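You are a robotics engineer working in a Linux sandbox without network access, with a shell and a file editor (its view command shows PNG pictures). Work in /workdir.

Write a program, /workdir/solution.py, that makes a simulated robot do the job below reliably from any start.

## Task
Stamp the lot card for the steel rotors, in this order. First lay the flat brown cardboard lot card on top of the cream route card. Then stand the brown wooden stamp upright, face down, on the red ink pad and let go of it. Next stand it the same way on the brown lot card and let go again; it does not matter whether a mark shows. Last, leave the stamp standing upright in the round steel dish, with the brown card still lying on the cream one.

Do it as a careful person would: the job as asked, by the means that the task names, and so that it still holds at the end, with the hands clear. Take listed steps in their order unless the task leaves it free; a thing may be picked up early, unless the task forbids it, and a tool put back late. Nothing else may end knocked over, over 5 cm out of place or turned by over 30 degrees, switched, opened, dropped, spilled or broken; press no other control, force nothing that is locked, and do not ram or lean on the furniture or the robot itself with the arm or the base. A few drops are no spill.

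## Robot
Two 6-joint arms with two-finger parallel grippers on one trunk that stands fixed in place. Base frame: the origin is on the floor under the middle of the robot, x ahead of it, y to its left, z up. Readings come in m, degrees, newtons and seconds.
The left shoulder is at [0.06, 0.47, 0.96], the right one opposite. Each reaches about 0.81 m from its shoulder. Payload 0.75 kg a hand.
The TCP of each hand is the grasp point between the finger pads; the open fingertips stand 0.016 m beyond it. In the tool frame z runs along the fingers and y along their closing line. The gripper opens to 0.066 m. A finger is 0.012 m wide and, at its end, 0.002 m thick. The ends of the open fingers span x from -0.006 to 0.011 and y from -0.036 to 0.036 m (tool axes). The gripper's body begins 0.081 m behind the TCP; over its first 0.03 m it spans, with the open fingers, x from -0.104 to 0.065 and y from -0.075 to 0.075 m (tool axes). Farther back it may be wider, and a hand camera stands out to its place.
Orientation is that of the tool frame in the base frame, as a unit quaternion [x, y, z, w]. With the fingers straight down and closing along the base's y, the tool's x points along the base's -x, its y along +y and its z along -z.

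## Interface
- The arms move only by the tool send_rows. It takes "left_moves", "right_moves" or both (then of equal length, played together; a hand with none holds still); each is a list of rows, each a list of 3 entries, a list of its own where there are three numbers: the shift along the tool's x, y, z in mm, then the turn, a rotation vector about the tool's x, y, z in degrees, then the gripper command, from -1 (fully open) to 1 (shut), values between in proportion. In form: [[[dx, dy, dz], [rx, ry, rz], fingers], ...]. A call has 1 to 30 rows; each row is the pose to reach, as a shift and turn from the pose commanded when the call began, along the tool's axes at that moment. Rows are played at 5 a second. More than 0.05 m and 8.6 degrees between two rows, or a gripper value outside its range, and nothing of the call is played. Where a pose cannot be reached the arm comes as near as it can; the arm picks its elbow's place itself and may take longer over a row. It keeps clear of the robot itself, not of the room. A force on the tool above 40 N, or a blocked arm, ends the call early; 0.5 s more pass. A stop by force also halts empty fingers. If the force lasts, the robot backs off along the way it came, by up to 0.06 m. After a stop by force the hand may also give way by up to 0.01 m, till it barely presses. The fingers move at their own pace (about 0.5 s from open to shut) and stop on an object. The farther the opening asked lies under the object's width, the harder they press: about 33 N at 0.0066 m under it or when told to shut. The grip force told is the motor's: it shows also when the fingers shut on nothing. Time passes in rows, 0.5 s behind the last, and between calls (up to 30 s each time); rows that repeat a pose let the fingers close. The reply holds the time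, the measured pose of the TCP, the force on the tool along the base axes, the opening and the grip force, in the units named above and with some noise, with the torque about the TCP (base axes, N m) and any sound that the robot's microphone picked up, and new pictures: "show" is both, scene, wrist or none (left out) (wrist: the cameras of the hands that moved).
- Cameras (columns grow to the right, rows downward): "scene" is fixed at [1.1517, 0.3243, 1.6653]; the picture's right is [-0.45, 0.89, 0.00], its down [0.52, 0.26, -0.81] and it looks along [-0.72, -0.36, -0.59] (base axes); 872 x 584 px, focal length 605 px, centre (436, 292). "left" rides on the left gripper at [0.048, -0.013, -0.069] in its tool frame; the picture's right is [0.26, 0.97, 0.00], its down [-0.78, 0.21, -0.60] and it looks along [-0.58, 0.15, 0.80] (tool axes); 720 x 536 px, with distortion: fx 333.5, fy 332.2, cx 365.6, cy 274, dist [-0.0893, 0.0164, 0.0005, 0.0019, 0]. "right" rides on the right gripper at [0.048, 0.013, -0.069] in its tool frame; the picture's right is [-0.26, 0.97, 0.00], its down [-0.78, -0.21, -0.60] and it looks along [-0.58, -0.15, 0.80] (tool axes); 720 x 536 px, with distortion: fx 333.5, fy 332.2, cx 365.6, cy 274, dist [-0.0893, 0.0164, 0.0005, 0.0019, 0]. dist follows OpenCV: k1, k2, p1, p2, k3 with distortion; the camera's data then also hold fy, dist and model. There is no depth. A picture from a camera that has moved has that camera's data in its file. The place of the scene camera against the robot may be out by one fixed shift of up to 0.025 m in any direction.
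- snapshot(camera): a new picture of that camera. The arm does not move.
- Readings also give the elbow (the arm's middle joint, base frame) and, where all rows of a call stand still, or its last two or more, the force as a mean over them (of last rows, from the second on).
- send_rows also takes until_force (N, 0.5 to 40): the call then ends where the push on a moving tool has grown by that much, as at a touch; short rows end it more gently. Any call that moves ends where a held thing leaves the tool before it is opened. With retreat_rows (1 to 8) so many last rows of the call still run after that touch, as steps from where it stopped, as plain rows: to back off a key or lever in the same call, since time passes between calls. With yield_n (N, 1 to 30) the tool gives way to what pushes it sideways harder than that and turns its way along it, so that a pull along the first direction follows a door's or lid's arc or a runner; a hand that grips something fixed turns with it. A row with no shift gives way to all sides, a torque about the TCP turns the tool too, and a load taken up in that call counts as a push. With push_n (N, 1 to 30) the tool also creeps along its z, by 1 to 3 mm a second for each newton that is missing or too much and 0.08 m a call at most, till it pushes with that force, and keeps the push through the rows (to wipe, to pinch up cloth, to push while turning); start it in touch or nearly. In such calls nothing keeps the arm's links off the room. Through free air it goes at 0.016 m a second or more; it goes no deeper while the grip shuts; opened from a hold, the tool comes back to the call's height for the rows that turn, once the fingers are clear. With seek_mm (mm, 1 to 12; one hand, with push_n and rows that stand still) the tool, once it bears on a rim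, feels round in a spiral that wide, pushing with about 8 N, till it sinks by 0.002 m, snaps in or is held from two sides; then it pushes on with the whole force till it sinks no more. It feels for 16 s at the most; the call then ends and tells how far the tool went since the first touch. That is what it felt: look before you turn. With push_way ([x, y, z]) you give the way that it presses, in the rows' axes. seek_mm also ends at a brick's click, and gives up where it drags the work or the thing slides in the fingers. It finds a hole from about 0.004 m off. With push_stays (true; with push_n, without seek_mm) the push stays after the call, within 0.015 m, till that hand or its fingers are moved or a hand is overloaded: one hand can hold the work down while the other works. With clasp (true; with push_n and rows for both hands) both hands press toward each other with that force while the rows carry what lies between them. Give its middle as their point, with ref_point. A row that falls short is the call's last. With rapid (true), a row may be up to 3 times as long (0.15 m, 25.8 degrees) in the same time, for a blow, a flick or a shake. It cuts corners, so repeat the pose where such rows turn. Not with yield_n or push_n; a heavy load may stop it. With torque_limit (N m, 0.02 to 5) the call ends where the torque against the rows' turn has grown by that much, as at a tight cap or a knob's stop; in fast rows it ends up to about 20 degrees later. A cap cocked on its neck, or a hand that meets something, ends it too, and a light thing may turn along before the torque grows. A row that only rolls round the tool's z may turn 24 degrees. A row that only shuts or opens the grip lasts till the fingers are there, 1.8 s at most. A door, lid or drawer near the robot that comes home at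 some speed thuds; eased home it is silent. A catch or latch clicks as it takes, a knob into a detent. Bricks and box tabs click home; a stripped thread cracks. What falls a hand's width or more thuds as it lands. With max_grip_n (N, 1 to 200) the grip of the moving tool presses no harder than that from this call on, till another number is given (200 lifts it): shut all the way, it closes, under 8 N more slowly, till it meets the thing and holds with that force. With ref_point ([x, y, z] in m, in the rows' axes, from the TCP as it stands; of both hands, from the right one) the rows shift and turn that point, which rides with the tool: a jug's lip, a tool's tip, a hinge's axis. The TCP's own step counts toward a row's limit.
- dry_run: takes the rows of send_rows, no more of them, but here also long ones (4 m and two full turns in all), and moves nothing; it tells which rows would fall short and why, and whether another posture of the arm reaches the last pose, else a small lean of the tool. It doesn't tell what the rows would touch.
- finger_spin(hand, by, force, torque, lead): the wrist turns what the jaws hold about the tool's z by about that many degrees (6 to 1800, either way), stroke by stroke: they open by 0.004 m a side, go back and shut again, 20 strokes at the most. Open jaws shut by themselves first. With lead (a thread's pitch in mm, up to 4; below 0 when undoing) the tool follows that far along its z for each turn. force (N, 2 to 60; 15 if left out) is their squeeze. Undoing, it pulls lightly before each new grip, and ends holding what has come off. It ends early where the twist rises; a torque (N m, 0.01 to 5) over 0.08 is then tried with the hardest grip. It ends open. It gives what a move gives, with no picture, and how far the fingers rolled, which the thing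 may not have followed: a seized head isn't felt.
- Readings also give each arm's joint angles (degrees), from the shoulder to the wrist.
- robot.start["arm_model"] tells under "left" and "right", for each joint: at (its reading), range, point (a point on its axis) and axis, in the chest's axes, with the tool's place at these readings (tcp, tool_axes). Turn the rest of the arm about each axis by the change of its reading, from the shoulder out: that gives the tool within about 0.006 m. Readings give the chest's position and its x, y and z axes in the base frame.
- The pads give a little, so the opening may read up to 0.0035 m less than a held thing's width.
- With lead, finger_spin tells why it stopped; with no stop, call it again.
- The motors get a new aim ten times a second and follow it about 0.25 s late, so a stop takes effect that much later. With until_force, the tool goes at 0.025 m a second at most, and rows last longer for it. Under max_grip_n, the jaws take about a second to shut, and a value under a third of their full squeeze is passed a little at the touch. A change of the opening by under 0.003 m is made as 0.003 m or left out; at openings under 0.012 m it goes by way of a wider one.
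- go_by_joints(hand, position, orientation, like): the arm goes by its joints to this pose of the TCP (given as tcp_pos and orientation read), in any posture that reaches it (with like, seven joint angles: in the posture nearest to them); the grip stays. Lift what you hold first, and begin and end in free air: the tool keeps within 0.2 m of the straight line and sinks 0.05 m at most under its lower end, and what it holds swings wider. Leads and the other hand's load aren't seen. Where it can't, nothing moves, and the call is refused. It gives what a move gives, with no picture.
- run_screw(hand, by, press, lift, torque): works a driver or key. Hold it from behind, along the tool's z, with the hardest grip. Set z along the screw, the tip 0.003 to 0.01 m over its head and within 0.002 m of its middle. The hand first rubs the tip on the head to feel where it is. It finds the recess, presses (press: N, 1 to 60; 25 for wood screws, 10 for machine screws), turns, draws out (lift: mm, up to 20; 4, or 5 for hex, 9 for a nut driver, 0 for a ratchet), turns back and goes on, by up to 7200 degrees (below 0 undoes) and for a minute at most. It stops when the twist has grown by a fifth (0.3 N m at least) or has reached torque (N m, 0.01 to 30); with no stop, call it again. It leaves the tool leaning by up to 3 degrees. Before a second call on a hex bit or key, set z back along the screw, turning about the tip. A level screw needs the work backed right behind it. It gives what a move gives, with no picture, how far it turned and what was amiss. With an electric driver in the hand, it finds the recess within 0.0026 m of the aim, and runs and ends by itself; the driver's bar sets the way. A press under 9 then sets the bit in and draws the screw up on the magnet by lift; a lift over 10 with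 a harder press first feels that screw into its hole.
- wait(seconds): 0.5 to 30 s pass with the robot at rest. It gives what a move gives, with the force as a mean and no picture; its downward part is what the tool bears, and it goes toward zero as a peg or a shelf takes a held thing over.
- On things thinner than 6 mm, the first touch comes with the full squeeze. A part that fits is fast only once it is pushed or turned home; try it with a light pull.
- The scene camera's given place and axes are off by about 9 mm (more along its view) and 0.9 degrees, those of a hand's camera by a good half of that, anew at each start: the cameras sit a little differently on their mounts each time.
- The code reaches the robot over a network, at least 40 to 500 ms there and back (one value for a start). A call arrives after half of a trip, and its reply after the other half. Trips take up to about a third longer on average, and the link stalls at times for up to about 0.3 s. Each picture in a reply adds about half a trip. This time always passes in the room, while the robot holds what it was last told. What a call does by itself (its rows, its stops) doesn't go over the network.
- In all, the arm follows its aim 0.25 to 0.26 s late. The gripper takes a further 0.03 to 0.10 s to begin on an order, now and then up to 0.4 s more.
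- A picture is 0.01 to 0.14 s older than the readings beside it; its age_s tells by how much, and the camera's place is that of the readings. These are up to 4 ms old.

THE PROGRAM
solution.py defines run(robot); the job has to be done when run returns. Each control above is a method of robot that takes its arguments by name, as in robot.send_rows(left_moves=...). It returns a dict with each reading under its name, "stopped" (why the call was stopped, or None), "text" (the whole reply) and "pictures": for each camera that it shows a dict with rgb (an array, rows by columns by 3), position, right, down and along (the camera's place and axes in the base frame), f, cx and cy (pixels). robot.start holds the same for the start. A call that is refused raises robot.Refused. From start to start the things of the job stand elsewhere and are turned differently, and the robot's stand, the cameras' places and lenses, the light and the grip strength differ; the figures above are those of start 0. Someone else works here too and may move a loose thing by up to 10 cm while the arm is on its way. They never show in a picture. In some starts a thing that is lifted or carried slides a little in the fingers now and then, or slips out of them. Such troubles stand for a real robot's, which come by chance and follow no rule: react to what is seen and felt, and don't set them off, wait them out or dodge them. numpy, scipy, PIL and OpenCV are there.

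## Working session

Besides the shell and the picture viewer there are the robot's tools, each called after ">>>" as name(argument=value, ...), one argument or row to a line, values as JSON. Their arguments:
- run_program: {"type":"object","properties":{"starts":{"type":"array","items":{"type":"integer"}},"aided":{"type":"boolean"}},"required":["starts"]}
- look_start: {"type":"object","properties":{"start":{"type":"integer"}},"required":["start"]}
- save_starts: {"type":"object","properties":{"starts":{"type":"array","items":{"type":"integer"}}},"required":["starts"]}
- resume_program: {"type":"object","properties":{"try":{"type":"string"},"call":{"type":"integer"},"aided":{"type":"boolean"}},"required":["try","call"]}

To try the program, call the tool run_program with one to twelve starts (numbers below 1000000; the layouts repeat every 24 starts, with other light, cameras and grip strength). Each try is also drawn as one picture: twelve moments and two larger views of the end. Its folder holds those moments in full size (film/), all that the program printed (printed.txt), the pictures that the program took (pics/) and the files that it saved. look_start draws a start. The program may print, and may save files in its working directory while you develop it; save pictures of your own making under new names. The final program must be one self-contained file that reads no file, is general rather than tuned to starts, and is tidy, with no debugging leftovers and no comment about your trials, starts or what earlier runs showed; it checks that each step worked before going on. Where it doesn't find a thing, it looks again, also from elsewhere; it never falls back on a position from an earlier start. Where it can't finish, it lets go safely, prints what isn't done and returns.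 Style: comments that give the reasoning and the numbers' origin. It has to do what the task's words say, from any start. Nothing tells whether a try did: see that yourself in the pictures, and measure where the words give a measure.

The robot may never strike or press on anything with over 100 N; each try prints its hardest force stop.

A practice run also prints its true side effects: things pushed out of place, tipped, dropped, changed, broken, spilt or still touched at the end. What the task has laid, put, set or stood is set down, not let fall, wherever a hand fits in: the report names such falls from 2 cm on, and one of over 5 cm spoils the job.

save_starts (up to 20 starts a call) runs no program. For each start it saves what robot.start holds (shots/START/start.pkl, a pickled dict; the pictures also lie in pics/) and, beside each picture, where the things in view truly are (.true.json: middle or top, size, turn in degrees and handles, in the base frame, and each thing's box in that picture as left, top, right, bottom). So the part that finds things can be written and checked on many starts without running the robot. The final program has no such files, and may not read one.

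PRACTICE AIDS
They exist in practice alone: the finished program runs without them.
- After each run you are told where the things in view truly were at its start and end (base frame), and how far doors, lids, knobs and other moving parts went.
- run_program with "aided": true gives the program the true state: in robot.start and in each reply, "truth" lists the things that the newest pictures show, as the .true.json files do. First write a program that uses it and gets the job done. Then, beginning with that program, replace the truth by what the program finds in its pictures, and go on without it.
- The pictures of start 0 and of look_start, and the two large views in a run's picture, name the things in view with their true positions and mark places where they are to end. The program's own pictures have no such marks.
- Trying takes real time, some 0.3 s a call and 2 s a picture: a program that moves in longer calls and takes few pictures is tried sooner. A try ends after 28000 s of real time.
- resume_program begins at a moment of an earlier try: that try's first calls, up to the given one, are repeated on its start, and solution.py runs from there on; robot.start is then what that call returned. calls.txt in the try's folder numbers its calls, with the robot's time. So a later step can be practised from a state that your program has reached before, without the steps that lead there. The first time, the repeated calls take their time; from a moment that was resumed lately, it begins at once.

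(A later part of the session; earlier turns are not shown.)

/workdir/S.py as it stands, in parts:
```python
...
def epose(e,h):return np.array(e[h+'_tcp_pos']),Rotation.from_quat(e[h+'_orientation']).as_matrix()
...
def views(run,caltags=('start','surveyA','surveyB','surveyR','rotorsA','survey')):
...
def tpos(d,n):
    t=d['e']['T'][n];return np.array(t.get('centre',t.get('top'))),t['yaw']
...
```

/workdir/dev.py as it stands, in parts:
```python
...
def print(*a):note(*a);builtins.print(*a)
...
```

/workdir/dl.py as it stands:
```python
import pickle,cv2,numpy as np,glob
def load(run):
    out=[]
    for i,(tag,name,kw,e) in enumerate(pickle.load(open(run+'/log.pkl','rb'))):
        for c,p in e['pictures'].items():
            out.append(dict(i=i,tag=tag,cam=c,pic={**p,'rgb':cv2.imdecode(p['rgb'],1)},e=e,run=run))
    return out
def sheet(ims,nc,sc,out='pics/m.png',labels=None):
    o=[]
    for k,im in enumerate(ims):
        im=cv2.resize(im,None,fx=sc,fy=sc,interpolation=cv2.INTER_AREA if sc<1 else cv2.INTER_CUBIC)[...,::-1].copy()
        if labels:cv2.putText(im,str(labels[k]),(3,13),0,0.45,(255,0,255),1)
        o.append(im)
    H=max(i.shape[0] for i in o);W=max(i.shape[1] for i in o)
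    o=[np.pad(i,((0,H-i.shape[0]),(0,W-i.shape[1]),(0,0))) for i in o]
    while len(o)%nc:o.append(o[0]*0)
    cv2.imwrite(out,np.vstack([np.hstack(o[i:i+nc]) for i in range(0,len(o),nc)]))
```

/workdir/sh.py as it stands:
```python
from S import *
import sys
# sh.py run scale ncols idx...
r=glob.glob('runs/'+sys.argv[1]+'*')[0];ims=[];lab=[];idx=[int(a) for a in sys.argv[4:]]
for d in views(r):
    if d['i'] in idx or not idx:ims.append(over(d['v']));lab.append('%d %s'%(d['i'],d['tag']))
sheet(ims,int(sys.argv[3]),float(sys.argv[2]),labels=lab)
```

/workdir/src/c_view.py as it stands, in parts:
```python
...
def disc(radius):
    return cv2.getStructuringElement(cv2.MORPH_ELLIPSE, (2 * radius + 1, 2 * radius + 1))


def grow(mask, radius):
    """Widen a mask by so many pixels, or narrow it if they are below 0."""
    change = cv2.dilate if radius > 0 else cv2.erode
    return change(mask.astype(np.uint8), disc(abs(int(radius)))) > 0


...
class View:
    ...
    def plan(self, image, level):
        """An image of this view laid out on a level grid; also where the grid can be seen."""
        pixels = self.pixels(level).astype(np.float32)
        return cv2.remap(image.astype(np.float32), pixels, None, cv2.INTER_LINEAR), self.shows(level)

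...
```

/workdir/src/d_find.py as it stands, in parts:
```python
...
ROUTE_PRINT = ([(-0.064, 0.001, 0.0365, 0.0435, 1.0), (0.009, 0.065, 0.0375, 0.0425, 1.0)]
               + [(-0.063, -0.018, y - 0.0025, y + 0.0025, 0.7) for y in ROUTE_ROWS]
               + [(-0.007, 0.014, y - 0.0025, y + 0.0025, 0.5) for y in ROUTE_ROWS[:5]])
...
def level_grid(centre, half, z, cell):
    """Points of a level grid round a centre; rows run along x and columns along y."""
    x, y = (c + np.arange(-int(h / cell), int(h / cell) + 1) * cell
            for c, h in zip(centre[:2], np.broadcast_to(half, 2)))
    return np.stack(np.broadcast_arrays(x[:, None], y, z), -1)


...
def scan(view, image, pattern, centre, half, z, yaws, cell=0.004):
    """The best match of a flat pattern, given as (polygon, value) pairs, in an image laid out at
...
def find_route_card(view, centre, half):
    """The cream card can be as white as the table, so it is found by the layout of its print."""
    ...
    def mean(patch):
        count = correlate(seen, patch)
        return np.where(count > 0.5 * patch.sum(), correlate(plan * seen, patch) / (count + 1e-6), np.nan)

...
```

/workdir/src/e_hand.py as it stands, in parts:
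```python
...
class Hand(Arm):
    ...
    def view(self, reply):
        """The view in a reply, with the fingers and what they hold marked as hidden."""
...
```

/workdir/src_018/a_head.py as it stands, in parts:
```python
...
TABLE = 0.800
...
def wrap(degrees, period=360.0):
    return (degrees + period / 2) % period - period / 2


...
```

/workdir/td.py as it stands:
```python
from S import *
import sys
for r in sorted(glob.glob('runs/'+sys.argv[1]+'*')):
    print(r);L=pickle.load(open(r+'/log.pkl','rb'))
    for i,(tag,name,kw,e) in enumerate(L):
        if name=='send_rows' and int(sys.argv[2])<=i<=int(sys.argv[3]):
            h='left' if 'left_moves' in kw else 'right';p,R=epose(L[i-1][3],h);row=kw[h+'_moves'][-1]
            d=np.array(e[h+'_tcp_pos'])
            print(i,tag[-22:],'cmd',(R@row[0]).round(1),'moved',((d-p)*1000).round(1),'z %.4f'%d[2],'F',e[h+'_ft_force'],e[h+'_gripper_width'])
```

```bash
cd /workdir; cut -c1-170 runs/019_start8/notes.txt | sed -n '14,200p' | grep -v sweep | head -70; python - <<'E'
import pickle,glob,numpy as np
from scipy.spatial.transform import Rotation
for s in range(24):
    d=pickle.load(open('shots/%d/start.pkl'%s,'rb'))
    print(s,np.round(d['left_tcp_pos'],2),np.round(d['right_tcp_pos'],2),np.round(d['left_orientation'],1),np.round(d['right_orientation'],1))
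E
```

```text
 #24 drag lot c 0.95 err(2 -2) dyaw -38 lean(-1.1 1.7) rise -1 true [ 0.54  -0.234  1.02 ] -88.0 0
 #29 touch 1.045 off [0. 2. 4.] z 1.0430
  SHIFT 30 lot card [ 0.541 -0.233  1.02 ] [ 0.527 -0.234  1.02 ] -82.0 0
  SHIFT 31 lot card [ 0.527 -0.234  1.02 ] [ 0.51  -0.235  1.02 ] -80.0 0
 #34 study lot c 0.93 err(5 -11) dyaw -39 lean(-0.7 1.5) rise -1 true [ 0.508 -0.235  1.02 ] -80.0 0
 #37 pinch lot c 0.84 err(-5 12) dyaw -33 lean(-3.3 4.3) rise 1 true [ 0.508 -0.235  1.02 ] -80.0 0
  SHIFT 41 lot card [ 0.508 -0.235  1.02 ] [ 0.508 -0.235  1.024] -80.0 3
 #41 fingers 0.0 0.0019
 #41 pinch (array([-0.0089,  0.    ,  0.0314]), np.float64(0.0))
  SHIFT 42 lot card [ 0.508 -0.235  1.024] [ 0.509 -0.234  1.042] -81.0 3
  SHIFT 43 lot card [ 0.509 -0.234  1.042] [ 0.537 -0.235  1.043] -80.0 3
  SHIFT 44 lot card [ 0.537 -0.235  1.043] [ 0.539 -0.082  1.042] -80.0 3
  SHIFT 45 lot card [ 0.539 -0.082  1.042] [0.394 0.003 1.004] -72.0 71
  SHIFT 46 lot card [0.394 0.003 1.004] [0.399 0.015 0.929] -73.0 72
 #47 lay route 0.70 err(5 17) dyaw -4 lean(0.0 0.0) rise 0 true [0.35  0.015 0.8  ] -84.0 0
  SHIFT 48 lot card [0.399 0.015 0.928] [0.38  0.032 0.935] -72.0 72
 #49 lay route 0.70 err(4 17) dyaw -4 lean(0.0 0.0) rise 0 true [0.35  0.015 0.8  ] -84.0 0
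  SHIFT 50 lot card [0.38  0.032 0.935] [0.38  0.03  0.875] -73.0 71
  SHIFT 51 lot card [0.38  0.03  0.875] [0.383 0.03  0.85 ] -73.0 71
  SHIFT 52 lot card [0.383 0.03  0.85 ] [0.382 0.03  0.845] -73.0 71
 #54 touch 0.8819 off [2. 1. 9.] z 0.8803
  SHIFT 55 lot card [0.384 0.031 0.844] [0.371 0.029 0.835] -62.0 52
 #55 fingers 0.066 0.0656
  SHIFT 56 lot card [0.371 0.029 0.835] [0.367 0.028 0.813] -51.0 16
  SHIFT 57 lot card [0.367 0.028 0.813] [0.369 0.029 0.802] -50.0 0
  STOP 59 covered/travel stopped in row 10 (right hand): the force on the tool passed its limit at 40 N (the readings are from after the stop); the commanded pose is now 
 #60 covered lot c 0.98 err(2 3) dyaw -37 lean(-2.2 1.4) rise 1 true [0.369 0.029 0.802] -50.0 0
 #60 covered route 0.44 err(-80 2) dyaw -8 lean(-2.2 1.4) rise 1 true [0.353 0.016 0.8  ] -84.0 0
  STOP 61 park/travel stopped in row 3 (right hand): the force on the tool passed its limit at 40 N (the readings are from after the stop) (hand on the other arm); the co
 #69 locate ink p 0.98 err(10 4) dyaw 0 lean(1.7 -3.7) rise 3 true [0.492 0.106 0.807] -82.0 0
 #71 locate inspe 0.94 err(4 0) dyaw -6 lean(0.0 -1.4) rise 2 true [0.41  0.132 0.835] -173.0 0
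 plan [(-44, 80, 25), (-39, 80, 39)]
 #73 take inspe 0.93 err(2 -1) dyaw -10 lean(0.2 -0.6) rise 3 true [0.41  0.132 0.835] -173.0 0
 #75 take inspe 0.97 err(3 0) dyaw -2 lean(-0.0 -1.3) rise -0 true [0.41  0.132 0.835] -173.0 0
 #77 take inspe 0.92 err(3 1) dyaw -9 lean(-0.3 -2.0) rise -2 true [0.41  0.132 0.835] -173.0 0
 #78 fingers 0.0 0.0224
  SHIFT 79 inspection stamp [0.41  0.134 0.836] [0.411 0.134 0.905] -173.0 2
  SHIFT 81 inspection stamp [0.411 0.134 0.906] [0.531 0.201 0.907] -168.0 1
 #82 carry/sight ink p 0.98 err(3 -6) dyaw 1 lean(-0.8 -1.1) rise 0 true [0.492 0.106 0.807] -82.0 0
 #82 carry/sight ink p 0.98 err(3 -6) dyaw 1 lean(-0.8 -1.1) rise 0 true [0.492 0.106 0.807] -82.0 0
  SHIFT 83 inspection stamp [0.532 0.201 0.906] [0.492 0.105 0.884] -168.0 1
  SHIFT 84 inspection stamp [0.492 0.105 0.884] [0.495 0.104 0.866] -168.0 1
 #91 touch 0.8771 off [ 2. -2. -1.] z 0.8691
 #92 fingers 0.066 0.0659
 #96 stands_on/locate inspe 0.85 err(0 -1) dyaw -10 lean(-0.2 0.2) rise 1 true [0.496 0.103 0.849] -168.0 0
 #96 stands_on/locate ink p 0.96 err(1 -0) dyaw 0 lean(0.5 -0.5) rise 3 true [0.492 0.106 0.807] -82.0 0
margin pad 0.03249490356445312
 #98 locate lot c 0.94 err(-2 1) dyaw -33 lean(1.1 -0.5) rise 2 true [0.369 0.029 0.802] -50.0 0
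 #100 locate inspe 0.91 err(-2 -2) dyaw -12 lean(-0.6 0.9) rise 1 true [0.496 0.103 0.849] -168.0 0
 plan [(-40, 80, 39), (-55, 80, 28)]
 #102 take inspe 0.96 err(0 -0) dyaw -10 lean(0.8 0.4) rise 1 true [0.496 0.103 0.849] -168.0 0
 #104 take inspe 0.98 err(3 -1) dyaw -12 lean(-0.1 -0.7) rise 0 true [0.496 0.103 0.849] -168.0 0
 #106 take inspe 0.84 err(3 0) dyaw -9 lean(-0.0 -1.9) rise -1 true [0.496 0.103 0.849] -168.0 0
 #107 fingers 0.0 0.0227
  SHIFT 108 inspection stamp [0.496 0.102 0.849] [0.496 0.102 0.904] -168.0 0
  SHIFT 110 inspection stamp [0.496 0.102 0.904] [0.402 0.132 0.902] 177.0 1
 #111 carry/sight lot c 0.51 err(4 0) dyaw -33 lean(2.2 -2.5) rise 6 true [0.369 0.029 0.802] -50.0 0
 #111 carry/sight lot c 0.51 err(3 0) dyaw -33 lean(2.5 -2.3) rise 7 true [0.369 0.029 0.802] -50.0 0
  SHIFT 112 inspection stamp [0.402 0.132 0.901] [0.383 0.075 0.905] 177.0 1
 #115 touch 0.9267 off [18. 42. 67.] z 0.9258
  SHIFT 116 inspection stamp [0.384 0.073 0.904] [0.384 0.073 0.838] 177.0 0
 #116 fingers 0.066 0.0659
 #120 stands_on/locate inspe 0.96 err(-1 -5) dyaw -1 lean(-1.6 0.2) rise 2 true [0.384 0.073 0.838] 177.0 0
 #120 stands_on/locate lot c 0.83 err(-0 -5) dyaw -34 lean(1.3 -0.8) rise -0 true [0.368 0.028 0.802] -50.0 0
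margin card 0.02633718439413378
 #122 locate dish 0.68 err(-1 -2) dyaw -54 lean(0.0 0.0) rise 0 true [0.397 0.3   0.814] -126.0 None
 #124 locate inspe 0.95 err(1 0) dyaw 6 lean(0.2 0.0) rise 3 true [0.384 0.073 0.838] 177.0 0
 plan [(-51, 85, 29), (-27, 85, 28)]
 #126 take inspe 0.97 err(1 -0) dyaw 8 lean(0.0 -0.2) rise 3 true [0.384 0.073 0.838] 177.0 0
 #128 take inspe 0.96 err(-0 -1) dyaw 8 lean(-0.2 0.7) rise 2 true [0.384 0.073 0.838] 177.0 0
0 [0.3  0.47 1.17] [ 0.21 -0.69  1.16] [-0.  1.  0. -0.] [ 0.  1.  0. -0.]
1 [0.27 0.11 1.17] [ 0.26 -0.65  1.16] [ 0.  1.  0. -0.] [ 0.  1.  0. -0.]
2 [0.26 0.14 1.17] [ 0.26 -0.65  1.16] [ 0.  1.  0. -0.] [ 0.  1.  0. -0.]
3 [0.3  0.47 1.17] [ 0.23 -0.68  1.16] [ 0.  1.  0. -0.] [ 0.  1.  0. -0.]
4 [0.3  0.47 1.17] [ 0.21 -0.69  1.17] [ 0.  1.  0. -0.] [ 0.  1.  0. -0.]
5 [0.3  0.47 1.17] [ 0.21 -0.7   1.17] [ 0.  1.  0. -0.] [ 0.  1.  0. -0.]
6 [0.3  0.47 1.17] [ 0.22 -0.69  1.17] [ 0.  1.  0. -0.] [ 0.  1.  0. -0.]
7 [0.3  0.47 1.17] [ 0.23 -0.68  1.17] [-0.  1.  0. -0.] [ 0.  1.  0. -0.]
8 [0.26 0.13 1.17] [ 0.26 -0.65  1.16] [ 0.  1.  0. -0.] [ 0.  1.  0. -0.]
9 [0.25 0.14 1.17] [ 0.26 -0.65  1.17] [ 0.  1.  0. -0.] [ 0.  1.  0. -0.]
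10 [0.3  0.47 1.17] [ 0.23 -0.68  1.17] [-0.  1.  0. -0.] [ 0.  1.  0. -0.]
11 [0.27 0.12 1.17] [ 0.25 -0.66  1.16] [ 0.  1.  0. -0.] [ 0.  1.  0. -0.]
12 [0.3  0.47 1.17] [ 0.21 -0.7   1.17] [-0.  1.  0. -0.] [ 0.  1.  0. -0.]
13 [0.27 0.11 1.17] [ 0.3  -0.47  1.16] [ 0.  1.  0. -0.] [-0.  1. -0. -0.]
14 [0.29 0.41 1.17] [ 0.2  -0.7   1.17] [ 0.  1.  0. -0.] [ 0.  1.  0. -0.]
15 [0.27 0.11 1.17] [ 0.26 -0.65  1.16] [ 0.  1.  0. -0.] [ 0.  1.  0. -0.]
16 [0.29 0.41 1.17] [ 0.19 -0.71  1.17] [ 0.  1.  0. -0.] [ 0.  1.  0. -0.]
17 [0.3  0.47 1.17] [ 0.21 -0.69  1.17] [-0.  1.  0. -0.] [ 0.  1.  0. -0.]
18 [0.27 0.09 1.17] [ 0.22 -0.68  1.16] [ 0.  1.  0. -0.] [ 0.  1.  0. -0.]
19 [0.29 0.41 1.17] [ 0.18 -0.71  1.17] [ 0.  1.  0. -0.] [ 0.  1.  0. -0.]
20 [0.3  0.47 1.17] [ 0.24 -0.67  1.17] [-0.  1.  0. -0.] [ 0.  1.  0. -0.]
21 [0.3  0.47 1.17] [ 0.2  -0.7   1.17] [ 0.  1.  0. -0.] [ 0.  1.  0. -0.]
22 [0.3  0.47 1.17] [ 0.23 -0.68  1.17] [-0.  1.  0. -0.] [ 0.  1.  0. -0.]
23 [0.3  0.47 1.17] [ 0.2  -0.7   1.17] [-0.  1.  0. -0.] [ 0.  1.  0. -0.]
```

View /workdir/runs/019_start8/film.png

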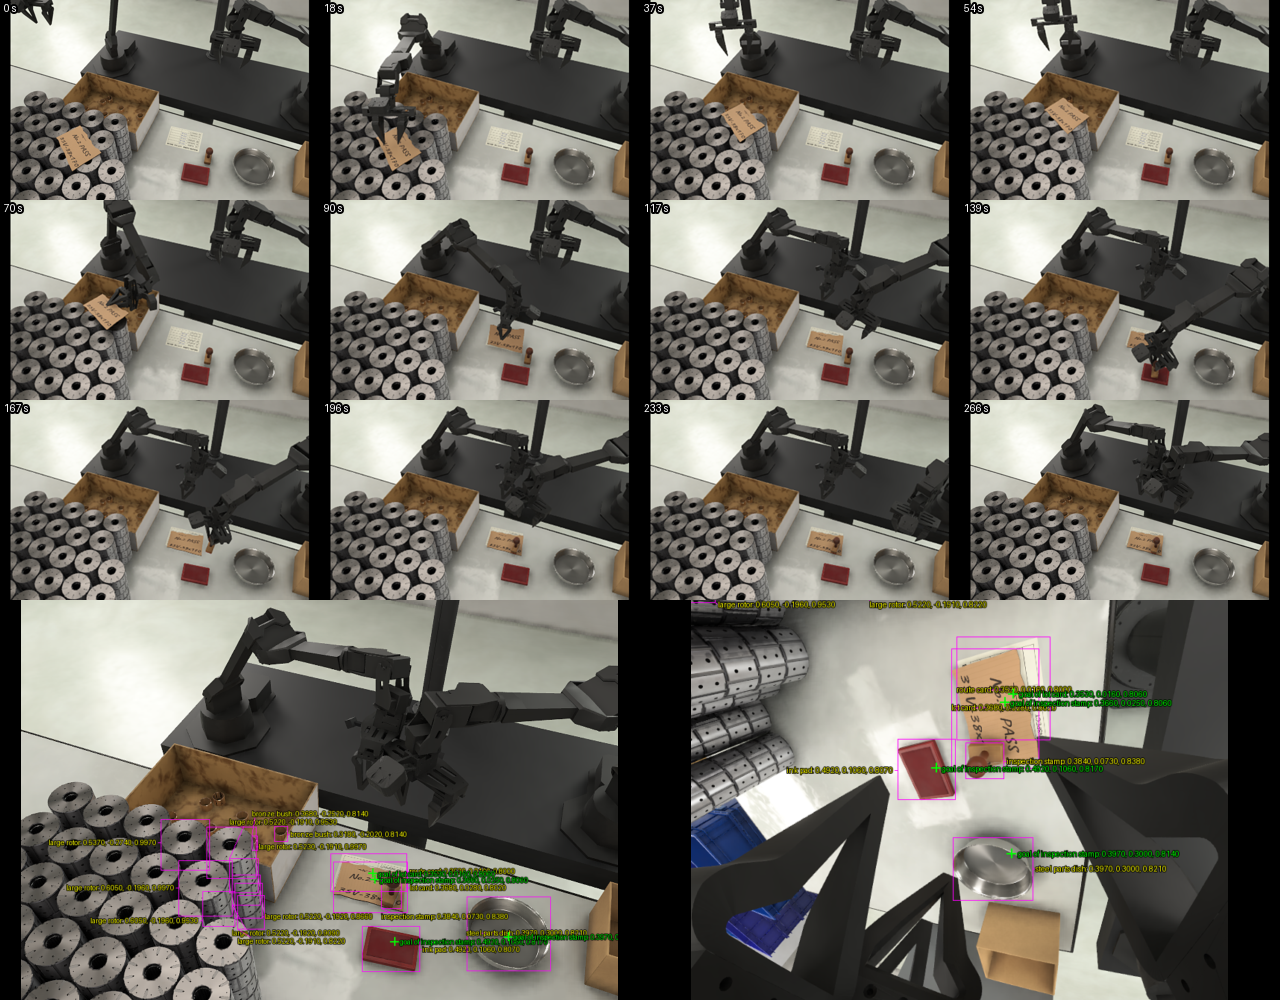

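```bash
cd /workdir; grep -h "covered" runs/019*/notes.txt | grep -v STOP | cut -c1-110; echo; grep -v "sweep\|SHIFT" runs/019_start4/notes.txt | sed -n '18,36p' | cut -c1-150; echo; for s in 3 4 6 7 10; do grep "sight\|touch\|plan " runs/019_start$s/notes.txt | uniq | tail -n +4| cut -c1-100; echo; done
```

```text
 #63 covered lot c 0.98 err(6 -2) dyaw -37 lean(0.6 0.7) rise 6 true [ 0.36  -0.075  0.802] -51.0 0
 #63 covered route 0.60 err(65 -127) dyaw 80 lean(0.6 0.7) rise 6 true [ 0.351 -0.084  0.8  ] -84.0 0
 #158 covered lot c 0.98 err(5 -1) dyaw -37 lean(0.8 1.0) rise 6 true [ 0.361 -0.076  0.802] -51.0 0
 #158 covered route 0.60 err(59 -124) dyaw 80 lean(0.8 1.0) rise 6 true [ 0.352 -0.085  0.8  ] -84.0 0
 #58 covered lot c 0.97 err(-1 14) dyaw -30 lean(-1.5 1.6) rise 2 true [ 0.368 -0.081  0.802] -49.0 0
 #58 covered route 0.58 err(13 -106) dyaw 88 lean(-1.5 1.6) rise 2 true [ 0.353 -0.083  0.8  ] -84.0 0
 #157 covered lot c 0.98 err(-1 12) dyaw -30 lean(-1.7 1.5) rise 2 true [ 0.368 -0.081  0.802] -49.0 0
 #157 covered route 0.36 err(-2 -4) dyaw 0 lean(-1.7 1.5) rise 2 true [ 0.353 -0.083  0.8  ] -84.0 0
 #61 covered lot c 0.98 err(3 1) dyaw -34 lean(0.7 0.0) rise 4 true [ 0.412 -0.132  0.802] -49.0 0
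 #61 covered route 0.59 err(67 -117) dyaw 84 lean(0.7 0.0) rise 4 true [ 0.402 -0.135  0.8  ] -84.0 0
 #179 covered lot c 0.98 err(2 2) dyaw -34 lean(0.9 0.2) rise 4 true [ 0.412 -0.133  0.802] -49.0 0
 #179 covered route 0.59 err(69 -116) dyaw 84 lean(0.9 0.2) rise 4 true [ 0.402 -0.136  0.8  ] -84.0 0
 #61 covered lot c 0.97 err(-1 5) dyaw -31 lean(-0.5 -0.1) rise 2 true [ 0.365 -0.084  0.802] -49.0 0
 #61 covered route 0.59 err(17 -118) dyaw 86 lean(-0.5 -0.1) rise 2 true [ 0.353 -0.08   0.8  ] -84.0 0
 #155 covered lot c 0.98 err(-0 4) dyaw -31 lean(-0.6 -0.1) rise 2 true [ 0.365 -0.084  0.802] -49.0 0
 #155 covered route 0.59 err(62 -115) dyaw 86 lean(-0.6 -0.1) rise 2 true [ 0.354 -0.081  0.8  ] -84.0 0
 #70 covered lot c 0.98 err(3 2) dyaw -36 lean(0.5 0.7) rise 4 true [ 0.361 -0.081  0.802] -48.0 0
 #70 covered route 0.42 err(-80 -24) dyaw -2 lean(0.5 0.7) rise 4 true [ 0.352 -0.083  0.8  ] -84.0 0
 #169 covered lot c 0.98 err(4 2) dyaw -36 lean(0.6 0.7) rise 4 true [ 0.359 -0.081  0.802] -48.0 0
 #169 covered route 0.43 err(-79 -29) dyaw -2 lean(0.6 0.7) rise 4 true [ 0.351 -0.083  0.8  ] -84.0 0
 #60 covered lot c 0.98 err(2 3) dyaw -37 lean(-2.2 1.4) rise 1 true [0.369 0.029 0.802] -50.0 0
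 #60 covered route 0.44 err(-80 2) dyaw -8 lean(-2.2 1.4) rise 1 true [0.353 0.016 0.8  ] -84.0 0

 #61 covered lot c 0.98 err(3 1) dyaw -34 lean(0.7 0.0) rise 4 true [ 0.412 -0.132  0.802] -49.0 0
 #61 covered route 0.59 err(67 -117) dyaw 84 lean(0.7 0.0) rise 4 true [ 0.402 -0.135  0.8  ] -84.0 0
 #68 locate ink p 0.98 err(13 5) dyaw 2 lean(2.0 -6.1) rise 0 true [ 0.498 -0.02   0.807] -95.0 0
 #70 locate inspe 0.96 err(1 2) dyaw 54 lean(1.2 -1.9) rise 4 true [0.34  0.07  0.835] 130.0 0
 plan [(-55, 55, 25), (-47, 55, 39)]
 #72 take inspe 0.96 err(8 0) dyaw 52 lean(-0.0 -3.2) rise -1 true [0.34  0.07  0.835] 130.0 0
 #74 take inspe 0.98 err(6 2) dyaw 53 lean(-0.6 -3.5) rise -2 true [0.34  0.07  0.835] 130.0 0
 #76 take inspe 0.87 err(5 4) dyaw 51 lean(-1.1 -4.5) rise -3 true [0.34  0.07  0.835] 130.0 0
 #78 fingers 0.0 0.0229
 #82 carry/sight ink p 0.52 err(8 8) dyaw 2 lean(2.1 -2.5) rise 9 true [ 0.498 -0.02   0.807] -95.0 0
 #82 carry/sight ink p 0.52 err(8 8) dyaw 2 lean(2.1 -2.5) rise 9 true [ 0.498 -0.02   0.807] -95.0 0
 #86 touch 0.882 off [ 0.  1. 10.] z 0.8804
 #87 fingers 0.066 0.0661
 #91 stands_on/locate inspe 0.95 err(6 2) dyaw 64 lean(2.0 -1.7) rise 6 true [ 0.52  -0.02   0.849] 115.0 0
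 #91 stands_on/locate ink p 0.92 err(4 5) dyaw 2 lean(0.3 -0.7) rise -1 true [ 0.498 -0.02   0.807] -95.0 0
margin pad 0.010922271728515625
 #93 locate ink p 0.75 err(13 5) dyaw 2 lean(2.4 -5.9) rise 1 true [ 0.498 -0.02   0.807] -95.0 0
 #95 locate inspe 0.95 err(7 3) dyaw 66 lean(1.9 -2.3) rise 4 true [ 0.52  -0.02   0.849] 115.0 0
 plan [(-46, 50, 40), (-47, 50, 40)]

 plan [(-68, 65, 25), (-47, 65, 39)]
 #79 carry/sight ink p 0.79 err(-3 -10) dyaw -5 lean(-2.7 2.8) rise 8 true [0.483 0.027 0.807] 133.0
 #89 touch 0.8752 off [-0.  1. -3.] z 0.8672
 plan [(-47, 60, 39), (-61, 60, 28)]
 #109 carry/sight lot c 0.95 err(-0 -17) dyaw -38 lean(-0.3 3.7) rise 1 true [ 0.368 -0.081  0.802] 
 #118 touch 0.8591 off [1. 0. 0.] z 0.8591
 plan [(-61, 60, 28), (0, 60, 39)]
 #139 carry/sight dish 0.31 err(28 9) dyaw 4 lean(0.0 0.0) rise 0 true [0.41  0.259 0.814] -4.0 None
 #149 touch 0.8692 off [ 1. -3. -3.] z 0.8673

 plan [(-55, 55, 25), (-47, 55, 39)]
 #82 carry/sight ink p 0.52 err(8 8) dyaw 2 lean(2.1 -2.5) rise 9 true [ 0.498 -0.02   0.807] -95.0 
 #86 touch 0.882 off [ 0.  1. 10.] z 0.8804
 plan [(-46, 50, 40), (-47, 50, 40)]
 #106 carry/sight ink p 0.91 err(14 10) dyaw 2 lean(1.6 -3.2) rise 9 true [ 0.498 -0.02   0.807] -95
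 #114 touch 0.8732 off [ 2. -0.  3.] z 0.8730
 plan [(-47, 50, 40), (-59, 50, 29)]
 #134 carry/sight lot c 0.92 err(10 2) dyaw -31 lean(1.8 -2.6) rise 0 true [ 0.412 -0.132  0.802] -4
 #134 carry/sight lot c 0.93 err(10 2) dyaw -31 lean(1.8 -2.6) rise 0 true [ 0.412 -0.132  0.802] -4
 #142 touch 0.8622 off [ 0. -1.  3.] z 0.8622
 plan [(-59, 50, 29), (9, 50, 40)]
 #162 carry/sight dish 0.27 err(-22 -11) dyaw -10 lean(0.0 0.0) rise 0 true [0.444 0.201 0.814] 10.0
 #171 touch 0.8751 off [ 1.  2. -1.] z 0.8694

 plan [(-81, 65, 25), (-46, 65, 39)]
 #82 carry/sight ink p 0.99 err(4 -8) dyaw 1 lean(-0.2 0.0) rise 7 true [0.492 0.014 0.807] 120.0 0
 #91 touch 0.8711 off [ 1. -0. -1.] z 0.8686
 plan [(-46, 60, 39), (-61, 60, 28)]
 #111 carry/sight lot c 0.73 err(-0 -2) dyaw -33 lean(1.4 0.1) rise 5 true [ 0.365 -0.084  0.802] -4
 #119 touch 0.8641 off [ 1. -1.  2.] z 0.8613
 plan [(-61, 60, 28), (11, 60, 39)]
 #139 carry/sight dish 0.26 err(5 0) dyaw -74 lean(0.0 0.0) rise 0 true [0.411 0.226 0.814] -106.0 N
 #147 touch 0.874 off [-0.  1.  2.] z 0.8720

 #64 touch 0.8767 off [1. 0. 3.] z 0.8746
 plan [(-55, 70, 25), (-42, 70, 39)]
 #90 carry/sight ink p 0.83 err(-0 3) dyaw 1 lean(3.4 -0.9) rise 7 true [0.497 0.065 0.807] -167.0 0
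 #100 touch 0.8698 off [ 2. -1. -0.] z 0.8697
 plan [(-43, 65, 39), (-62, 65, 28)]
 #121 carry/sight lot c 0.73 err(2 -2) dyaw -31 lean(4.4 -1.7) rise 6 true [ 0.361 -0.081  0.802] -4
 #121 carry/sight lot c 0.73 err(2 -2) dyaw -31 lean(4.4 -1.7) rise 5 true [ 0.361 -0.081  0.802] -4
 #130 touch 0.8652 off [ 3. -1. -2.] z 0.8572
 plan [(-61, 60, 28), (7, 60, 39)]
 #151 carry/sight dish 0.31 err(-22 -14) dyaw -62 lean(0.0 0.0) rise 0 true [0.386 0.234 0.814] 62.0
 #161 touch 0.8677 off [ 0. -1. -4.] z 0.8656

 plan [(-55, 65, 25), (-46, 65, 39)]
 #83 carry/sight ink p 0.97 err(6 -14) dyaw 3 lean(-2.2 -1.2) rise -7 true [0.495 0.023 0.807] -170.
 #92 touch 0.8711 off [ 4. -1.  1.] z 0.8706
 plan [(-46, 60, 39), (-62, 60, 28)]
 #112 carry/sight lot c 0.77 err(1 -6) dyaw -31 lean(3.5 -0.9) rise 2 true [ 0.36  -0.075  0.802] -5
 #120 touch 0.8661 off [1. 0. 3.] z 0.8619
 plan [(-61, 65, 28), (11, 65, 39)]
 #140 carry/sight dish 0.27 err(-7 -17) dyaw 83 lean(0.0 0.0) rise 0 true [0.415 0.241 0.814] -83.0 
 #150 touch 0.8696 off [ 1.  1. -3.] z 0.8670
```

```bash
cd /workdir; grep -n "" runs/019_start4/notes.txt | sed -n '/#78 fingers/,/#91/p' | cut -c1-150; python td.py 019_start4 78 88; python sh.py 019_start4 0.6 3 61 76 80 82 106 162
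```

```text
52: #78 fingers 0.0 0.0229
53:  SHIFT 79 inspection stamp [0.339 0.068 0.836] [0.342 0.067 0.907] 130.0 4
54:  SHIFT 81 inspection stamp [0.342 0.067 0.907] [ 0.446 -0.04   0.907] 139.0 6
55: #82 carry/sight ink p 0.52 err(8 8) dyaw 2 lean(2.1 -2.5) rise 9 true [ 0.498 -0.02   0.807] -95.0 0
56: #82 carry/sight ink p 0.52 err(8 8) dyaw 2 lean(2.1 -2.5) rise 9 true [ 0.498 -0.02   0.807] -95.0 0
57:  SHIFT 83 inspection stamp [ 0.446 -0.04   0.907] [ 0.51  -0.024  0.88 ] 139.0 4
58:  SHIFT 84 inspection stamp [ 0.51  -0.024  0.88 ] [ 0.509 -0.02   0.86 ] 139.0 5
59: #86 touch 0.882 off [ 0.  1. 10.] z 0.8804
60:  SHIFT 87 inspection stamp [ 0.509 -0.021  0.859] [ 0.52  -0.02   0.849] 115.0 0
61: #87 fingers 0.066 0.0661
62: #91 stands_on/locate inspe 0.95 err(6 2) dyaw 64 lean(2.0 -1.7) rise 6 true [ 0.52  -0.02   0.849] 115.0 0
runs/019_start4
78 take/set_fingers cmd [ 0.7 -3.6 -4.2] moved [-0.3 -1.6  1.8] z 0.8551 F [-0.3, -0.3, 0.4] 0.0229
79 carry/move cmd [ 2.4 -3.  83.9] moved [ 1.2 -0.8 73. ] z 0.9281 F [-0.4, -1.9, -10.8] 0.0232
81 carry/sight/travel cmd [ 104.  -106.2  -22.8] moved [ 103.3 -106.7   -0.1] z 0.9280 F [-12.4, 16.5, -1.7] 0.0232
83 carry/travel cmd [ 60.5  20.4 -30.4] moved [ 64.1  15.6 -26.1] z 0.9019 F [1.9, -2.2, 5.3] 0.0232
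84 carry/touch_down/move cmd [0.4 2.3 0.3] moved [ -0.6   4.3 -19.9] z 0.8820 F [12.2, -13.3, 0.0] 0.0232
85 carry/touch_down cmd [-0.  0. -3.] moved [ 0.3 -0.6 -0.1] z 0.8819 F [11.0, -12.5, 1.0] 0.0232
86 carry/touch_down cmd [-0. -0. -3.] moved [-0.2  0.2 -1.5] z 0.8804 F [11.0, -12.7, 1.1] 0.0232
87 rry/let_go/set_fingers cmd [-0.8 -3.1  4.5] moved [-1.3 -1.5  1.7] z 0.8821 F [2.5, -3.2, -1.4] 0.0661
88 carry/let_go/move cmd [-17.5  18.3  42.4] moved [-16.3  17.8  32.7] z 0.9148 F [16.6, -16.8, -3.7] 0.0661
```

View /workdir/pics/m.png

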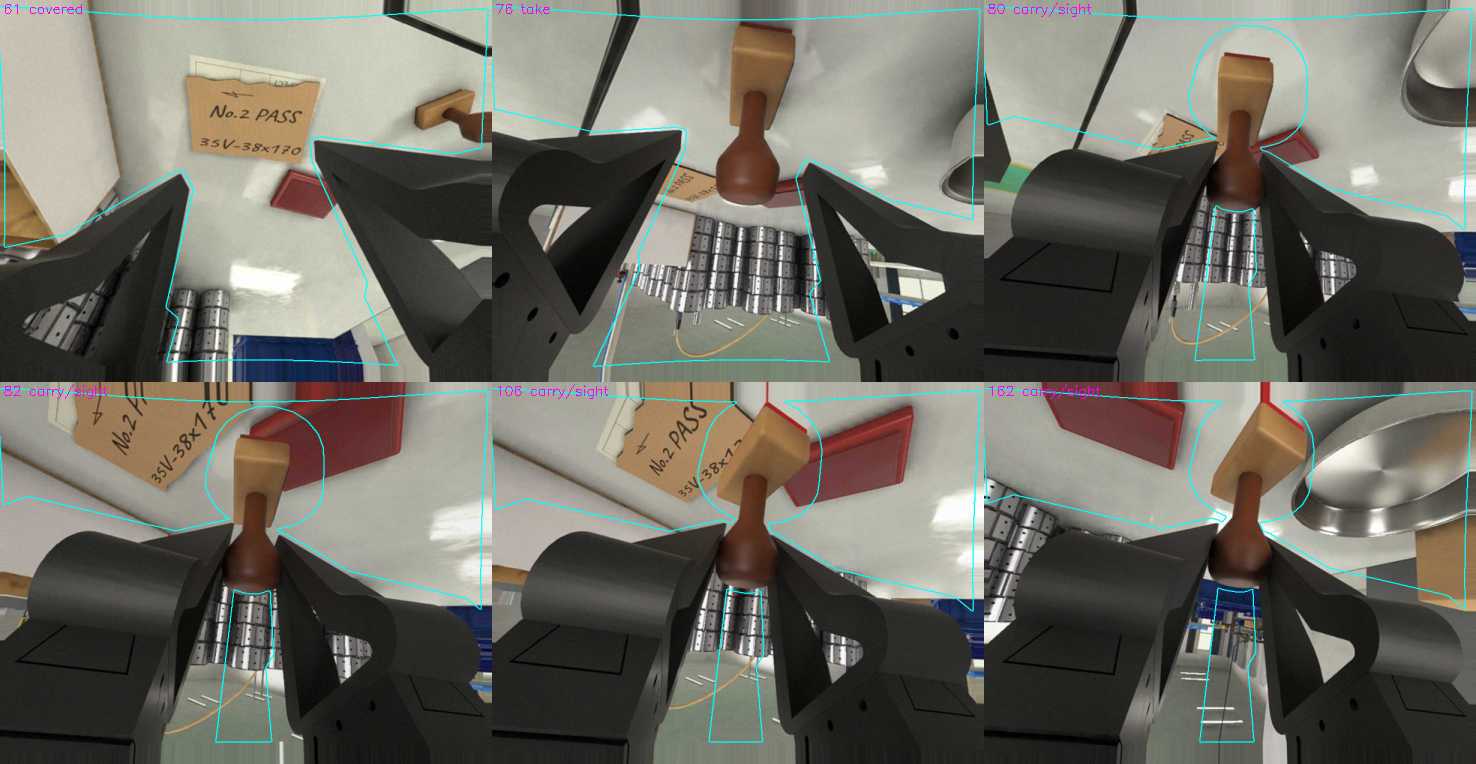

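```bash
cd /workdir; cat > tt.py <<'E'
from S import *
import sys
for r in sorted(sum((glob.glob('runs/'+a+'*') for a in sys.argv[1:]),[])):
    L=pickle.load(open(r+'/log.pkl','rb'));out=None
    for i,(tag,name,kw,e) in enumerate(L):
        if name=='send_rows' and 'left_moves' in kw and 'touch_down' in tag:
            p,R=epose(L[i-1][3],'left');row=kw['left_moves'][-1];d=np.array(e['left_tcp_pos']);t=e['T']['inspection stamp']
            if tag.endswith('move'):
                out='%s %d z%.0f F%.0f:'%(r[5:],i,1000*t['foot_top_z'][0]-800,e['left_ft_force'][2]);F0=e['left_ft_force'][2];z0=t['foot_top_z'][0]
            else:
                out+=' %.1f/%.0f/%.0f'%(-(d-p)[2]*1000,1000*t['foot_top_z'][0]-800,e['left_ft_force'][2]-F0)
        elif out:print(out);out=None
E
python tt.py 018 019
```

```text
018_start0 85 z27 F6: 2.6/24/0 2.6/21/1 3.9/18/-1 2.5/15/0 1.3/14/2 0.1/14/3
018_start0 114 z18 F6: 4.5/13/-0 2.7/10/-0 2.8/8/-0 3.2/4/-1 1.2/3/1 -0.0/3/1
018_start0 143 z30 F7: 3.1/27/-1 2.8/24/-1 3.6/21/-1 2.5/18/-2 3.2/15/-1 1.8/14/2 0.3/14/4
018_start14 84 z34 F6: 3.1/31/-0 3.3/28/-0 2.1/26/-1 3.3/23/-0 3.5/19/-0 3.3/16/0 2.1/14/0 0.3/14/3
018_start14 119 z27 F4: 3.0/24/-0 3.0/21/-0 3.5/17/-0 3.7/13/0 3.1/10/0 3.1/7/-1 2.5/4/0 0.8/3/1 -0.0/3/5
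018_start14 150 z28 F5: 3.7/25/1 2.2/22/0 3.4/19/1 3.2/16/1 1.6/14/2 0.2/14/7
019_start10 85 z29 F6: 3.3/26/-1 2.9/23/-1 3.2/20/-1 2.5/17/-0 3.1/14/-0 0.5/13/3 -0.0/13/4
019_start10 114 z17 F6: 3.5/14/-1 2.6/11/-2 4.0/7/-1 1.9/5/-1 2.2/3/-0 0.1/3/1
019_start10 142 z34 F5: 3.6/30/1 2.9/27/1 2.9/24/0 2.6/22/0 2.6/19/0 3.3/16/1 2.3/14/4 0.3/14/3
019_start3 81 z32 F6: 4.0/28/-2 2.2/27/1 1.5/25/-1 3.3/22/-0 3.0/18/-1 3.2/15/-0 1.6/14/0 0.1/14/2
019_start3 111 z21 F6: 2.7/18/-1 3.2/15/0 3.2/12/-0 2.2/9/-0 2.9/6/-0 3.0/4/-1 -0.1/3/1
019_start3 141 z32 F7: 2.8/29/-0 2.9/26/-0 2.9/24/-1 3.3/21/-1 2.7/18/-1 3.1/15/0 1.0/14/3 0.9/14/5
019_start4 84 z23 F0: 0.1/23/1 1.5/21/1
019_start4 108 z26 F5: 3.2/23/-0 2.8/20/-0 3.1/17/0 3.1/14/0 -0.0/14/3 0.2/14/3
019_start4 136 z18 F5: 2.4/15/0 3.2/12/0 2.9/9/0 3.0/6/0 2.7/3/1 -0.0/3/2
019_start4 164 z31 F6: 3.1/28/-1 2.9/25/-1 4.1/21/-0 2.2/19/-0 2.6/16/-1 2.4/14/-0 0.7/14/3
019_start6 84 z32 F7: 4.4/27/-3 2.8/25/-4 0.6/24/-0 4.0/20/-0 3.8/16/-1 2.5/14/1 -0.0/14/2
019_start6 113 z17 F6: 2.8/14/0 2.9/11/0 3.7/8/-0 2.1/6/0 2.5/3/1 0.3/3/3
019_start6 141 z28 F6: 3.2/25/0 3.2/22/1 3.0/19/1 3.0/16/2 1.9/14/2 0.1/14/8
019_start7 92 z33 F6: 3.8/29/-1 1.7/27/-1 2.9/24/0 3.4/21/-1 4.0/17/-0 3.1/14/-1 -0.1/14/1 0.2/14/3
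019_start7 123 z21 F6: 4.6/16/-1 1.7/15/-0 3.3/11/-1 2.7/9/0 3.1/6/-0 2.4/3/1 1.1/3/2
019_start7 153 z34 F5: 3.0/31/1 3.2/28/1 3.1/24/1 3.2/21/0 3.1/18/1 3.0/15/1 1.5/14/5 0.6/14/7
019_start8 84 z31 F6: 3.1/28/0 3.5/24/-1 1.9/22/1 2.6/19/0 3.2/16/-1 2.5/14/-0 0.3/14/5
019_start8 113 z70 F-3: 0.4/69/4 0.5/69/7
```

```bash
cd /workdir; cat > t3.py <<'E'
from S import *
import sys,time
def ink_of(view):
    grey = cv2.GaussianBlur(view.rgb.astype(np.float32).mean(2), (0, 0), 0.7)
    stroke = 0.003 * view.K[0, 0] / max(view.origin[2] - TABLE, 0.1)    # pixels, at the most
    paper = cv2.morphologyEx(grey, cv2.MORPH_CLOSE, disc(int(stroke) + 1))
    ink = cv2.GaussianBlur((1 - grey / (paper + 1)).clip(0, 0.4), (0, 0), 0.6 * stroke)
    bare = copy.copy(view)
    other = (paper < 0.55 * np.percentile(paper[~view.hidden], 85)) | (view.strength > 0.24)
    bare.hidden = view.hidden | grow(grow(other, -2), 6)
    return bare,8*ink
pattern = [(np.array([[a, c], [b, c], [b, d], [a, d]]), v) for a, b, c, d, v in ROUTE_PRINT]
ims=[];lab=[]
for r in sorted(glob.glob('runs/019*')+glob.glob('runs/016*')):
  for d in views(r):
    if d['cam']!='right' or not any(k in d['tag'] for k in('seek_route','lay','covered')):continue
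    if d['i']>100:continue
    P,yaw=tpos(d,'route card');v=d['v'];bare,ink=ink_of(v)
    f=find_route_card(v,P,0.16)
    g=scan(bare,ink,pattern[2:],P,0.16,TABLE,range(0,360,8),0.003)
    h=f and scan(bare,ink,pattern[2:],f.p,0.002,TABLE,[f.yaw],0.002)
    print(r[5:],d['i'],d['tag'][:10],f and '%.2f %s'%(f.score,((f.p-P)[:2]*1000).round()),h and '%.2f'%h.score,'| rows %.2f'%g.score,((g.p-P)[:2]*1000).round(),round(wrap(g.yaw-(f.yaw if f else 0))))
    if len(ims)<12:
        pl,seen=bare.plan(ink,level_grid(P,0.16,TABLE,0.001));im=np.dstack([255-pl.clip(0,1.5)*170]*3).astype(np.uint8);im[~seen,0]//=2;ims.append(im);lab.append('%s %d'%(r[5:],d['i']))
sheet(ims,6,0.75,labels=lab)
E
python t3.py
```

```text
016_start0 50 lay 0.81 [-18.  -5.] 0.58 | rows 0.64 [-6. -6.] 0
016_start1 50 lay 0.72 [-6. 12.] 0.51 | rows 0.52 [-6.  9.] 2
016_start1 52 lay 0.75 [-6. 12.] 0.46 | rows 0.48 [-33.  87.] -176
016_start19 49 lay 0.73 [-2. -4.] 0.54 | rows 0.56 [12. -3.] 2
019_start10 2 seek_route 0.75 [15. -9.] 0.49 | rows 0.58 [ 27. -12.] 0
019_start10 48 lay 0.75 [8. 4.] 0.55 | rows 0.58 [6. 3.] -2
019_start10 63 covered 0.58 [  60. -126.] -0.11 | rows 0.27 [-57.  60.] -88
019_start3 2 seek_route 0.63 [10. 30.] 0.40 | rows 0.51 [  3. 111.] 178
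019_start3 47 lay 0.71 [ 0. 14.] 0.54 | rows 0.57 [-27.  90.] -176
019_start3 58 covered 0.59 [ 38. -99.] -0.12 | rows 0.33 [ 6. 69.] -166
019_start4 3 seek_route 0.79 [  4. -10.] 0.55 | rows 0.63 [-3. 72.] -180
019_start4 49 lay 0.76 [3. 0.] 0.54 | rows 0.58 [12.  0.] -6
019_start4 61 covered 0.59 [  65. -118.] -0.09 | rows 0.30 [ 159. -159.] -20
019_start6 3 seek_route 0.67 [-3. 15.] 0.45 | rows 0.51 [ 9. 15.] 0
019_start6 48 lay 0.72 [0. 3.] 0.56 | rows 0.58 [12.  3.] 0
019_start6 61 covered 0.58 [  42. -114.] -0.12 | rows 0.31 [-102.  135.] -62
019_start7 2 seek_route 0.76 [12. -3.] 0.52 | rows 0.61 [24. -6.] -2
019_start7 57 lay 0.74 [5. 6.] 0.56 | rows 0.61 [15.  6.] -4
019_start7 70 covered 0.41 [-78. -25.] -0.13 | rows 0.33 [ 156. -159.] -120
019_start8 2 seek_route 0.69 [24.  0.] 0.47 | rows 0.52 [24. 48.] -176
019_start8 47 lay 0.70 [ 5. 18.] 0.49 | rows 0.54 [15. 15.] 0
019_start8 49 lay 0.71 [ 3. 16.] 0.51 | rows 0.54 [15. 15.] 0
019_start8 60 covered 0.43 [-73.  27.] -0.05 | rows 0.34 [-18.  84.] -178
```

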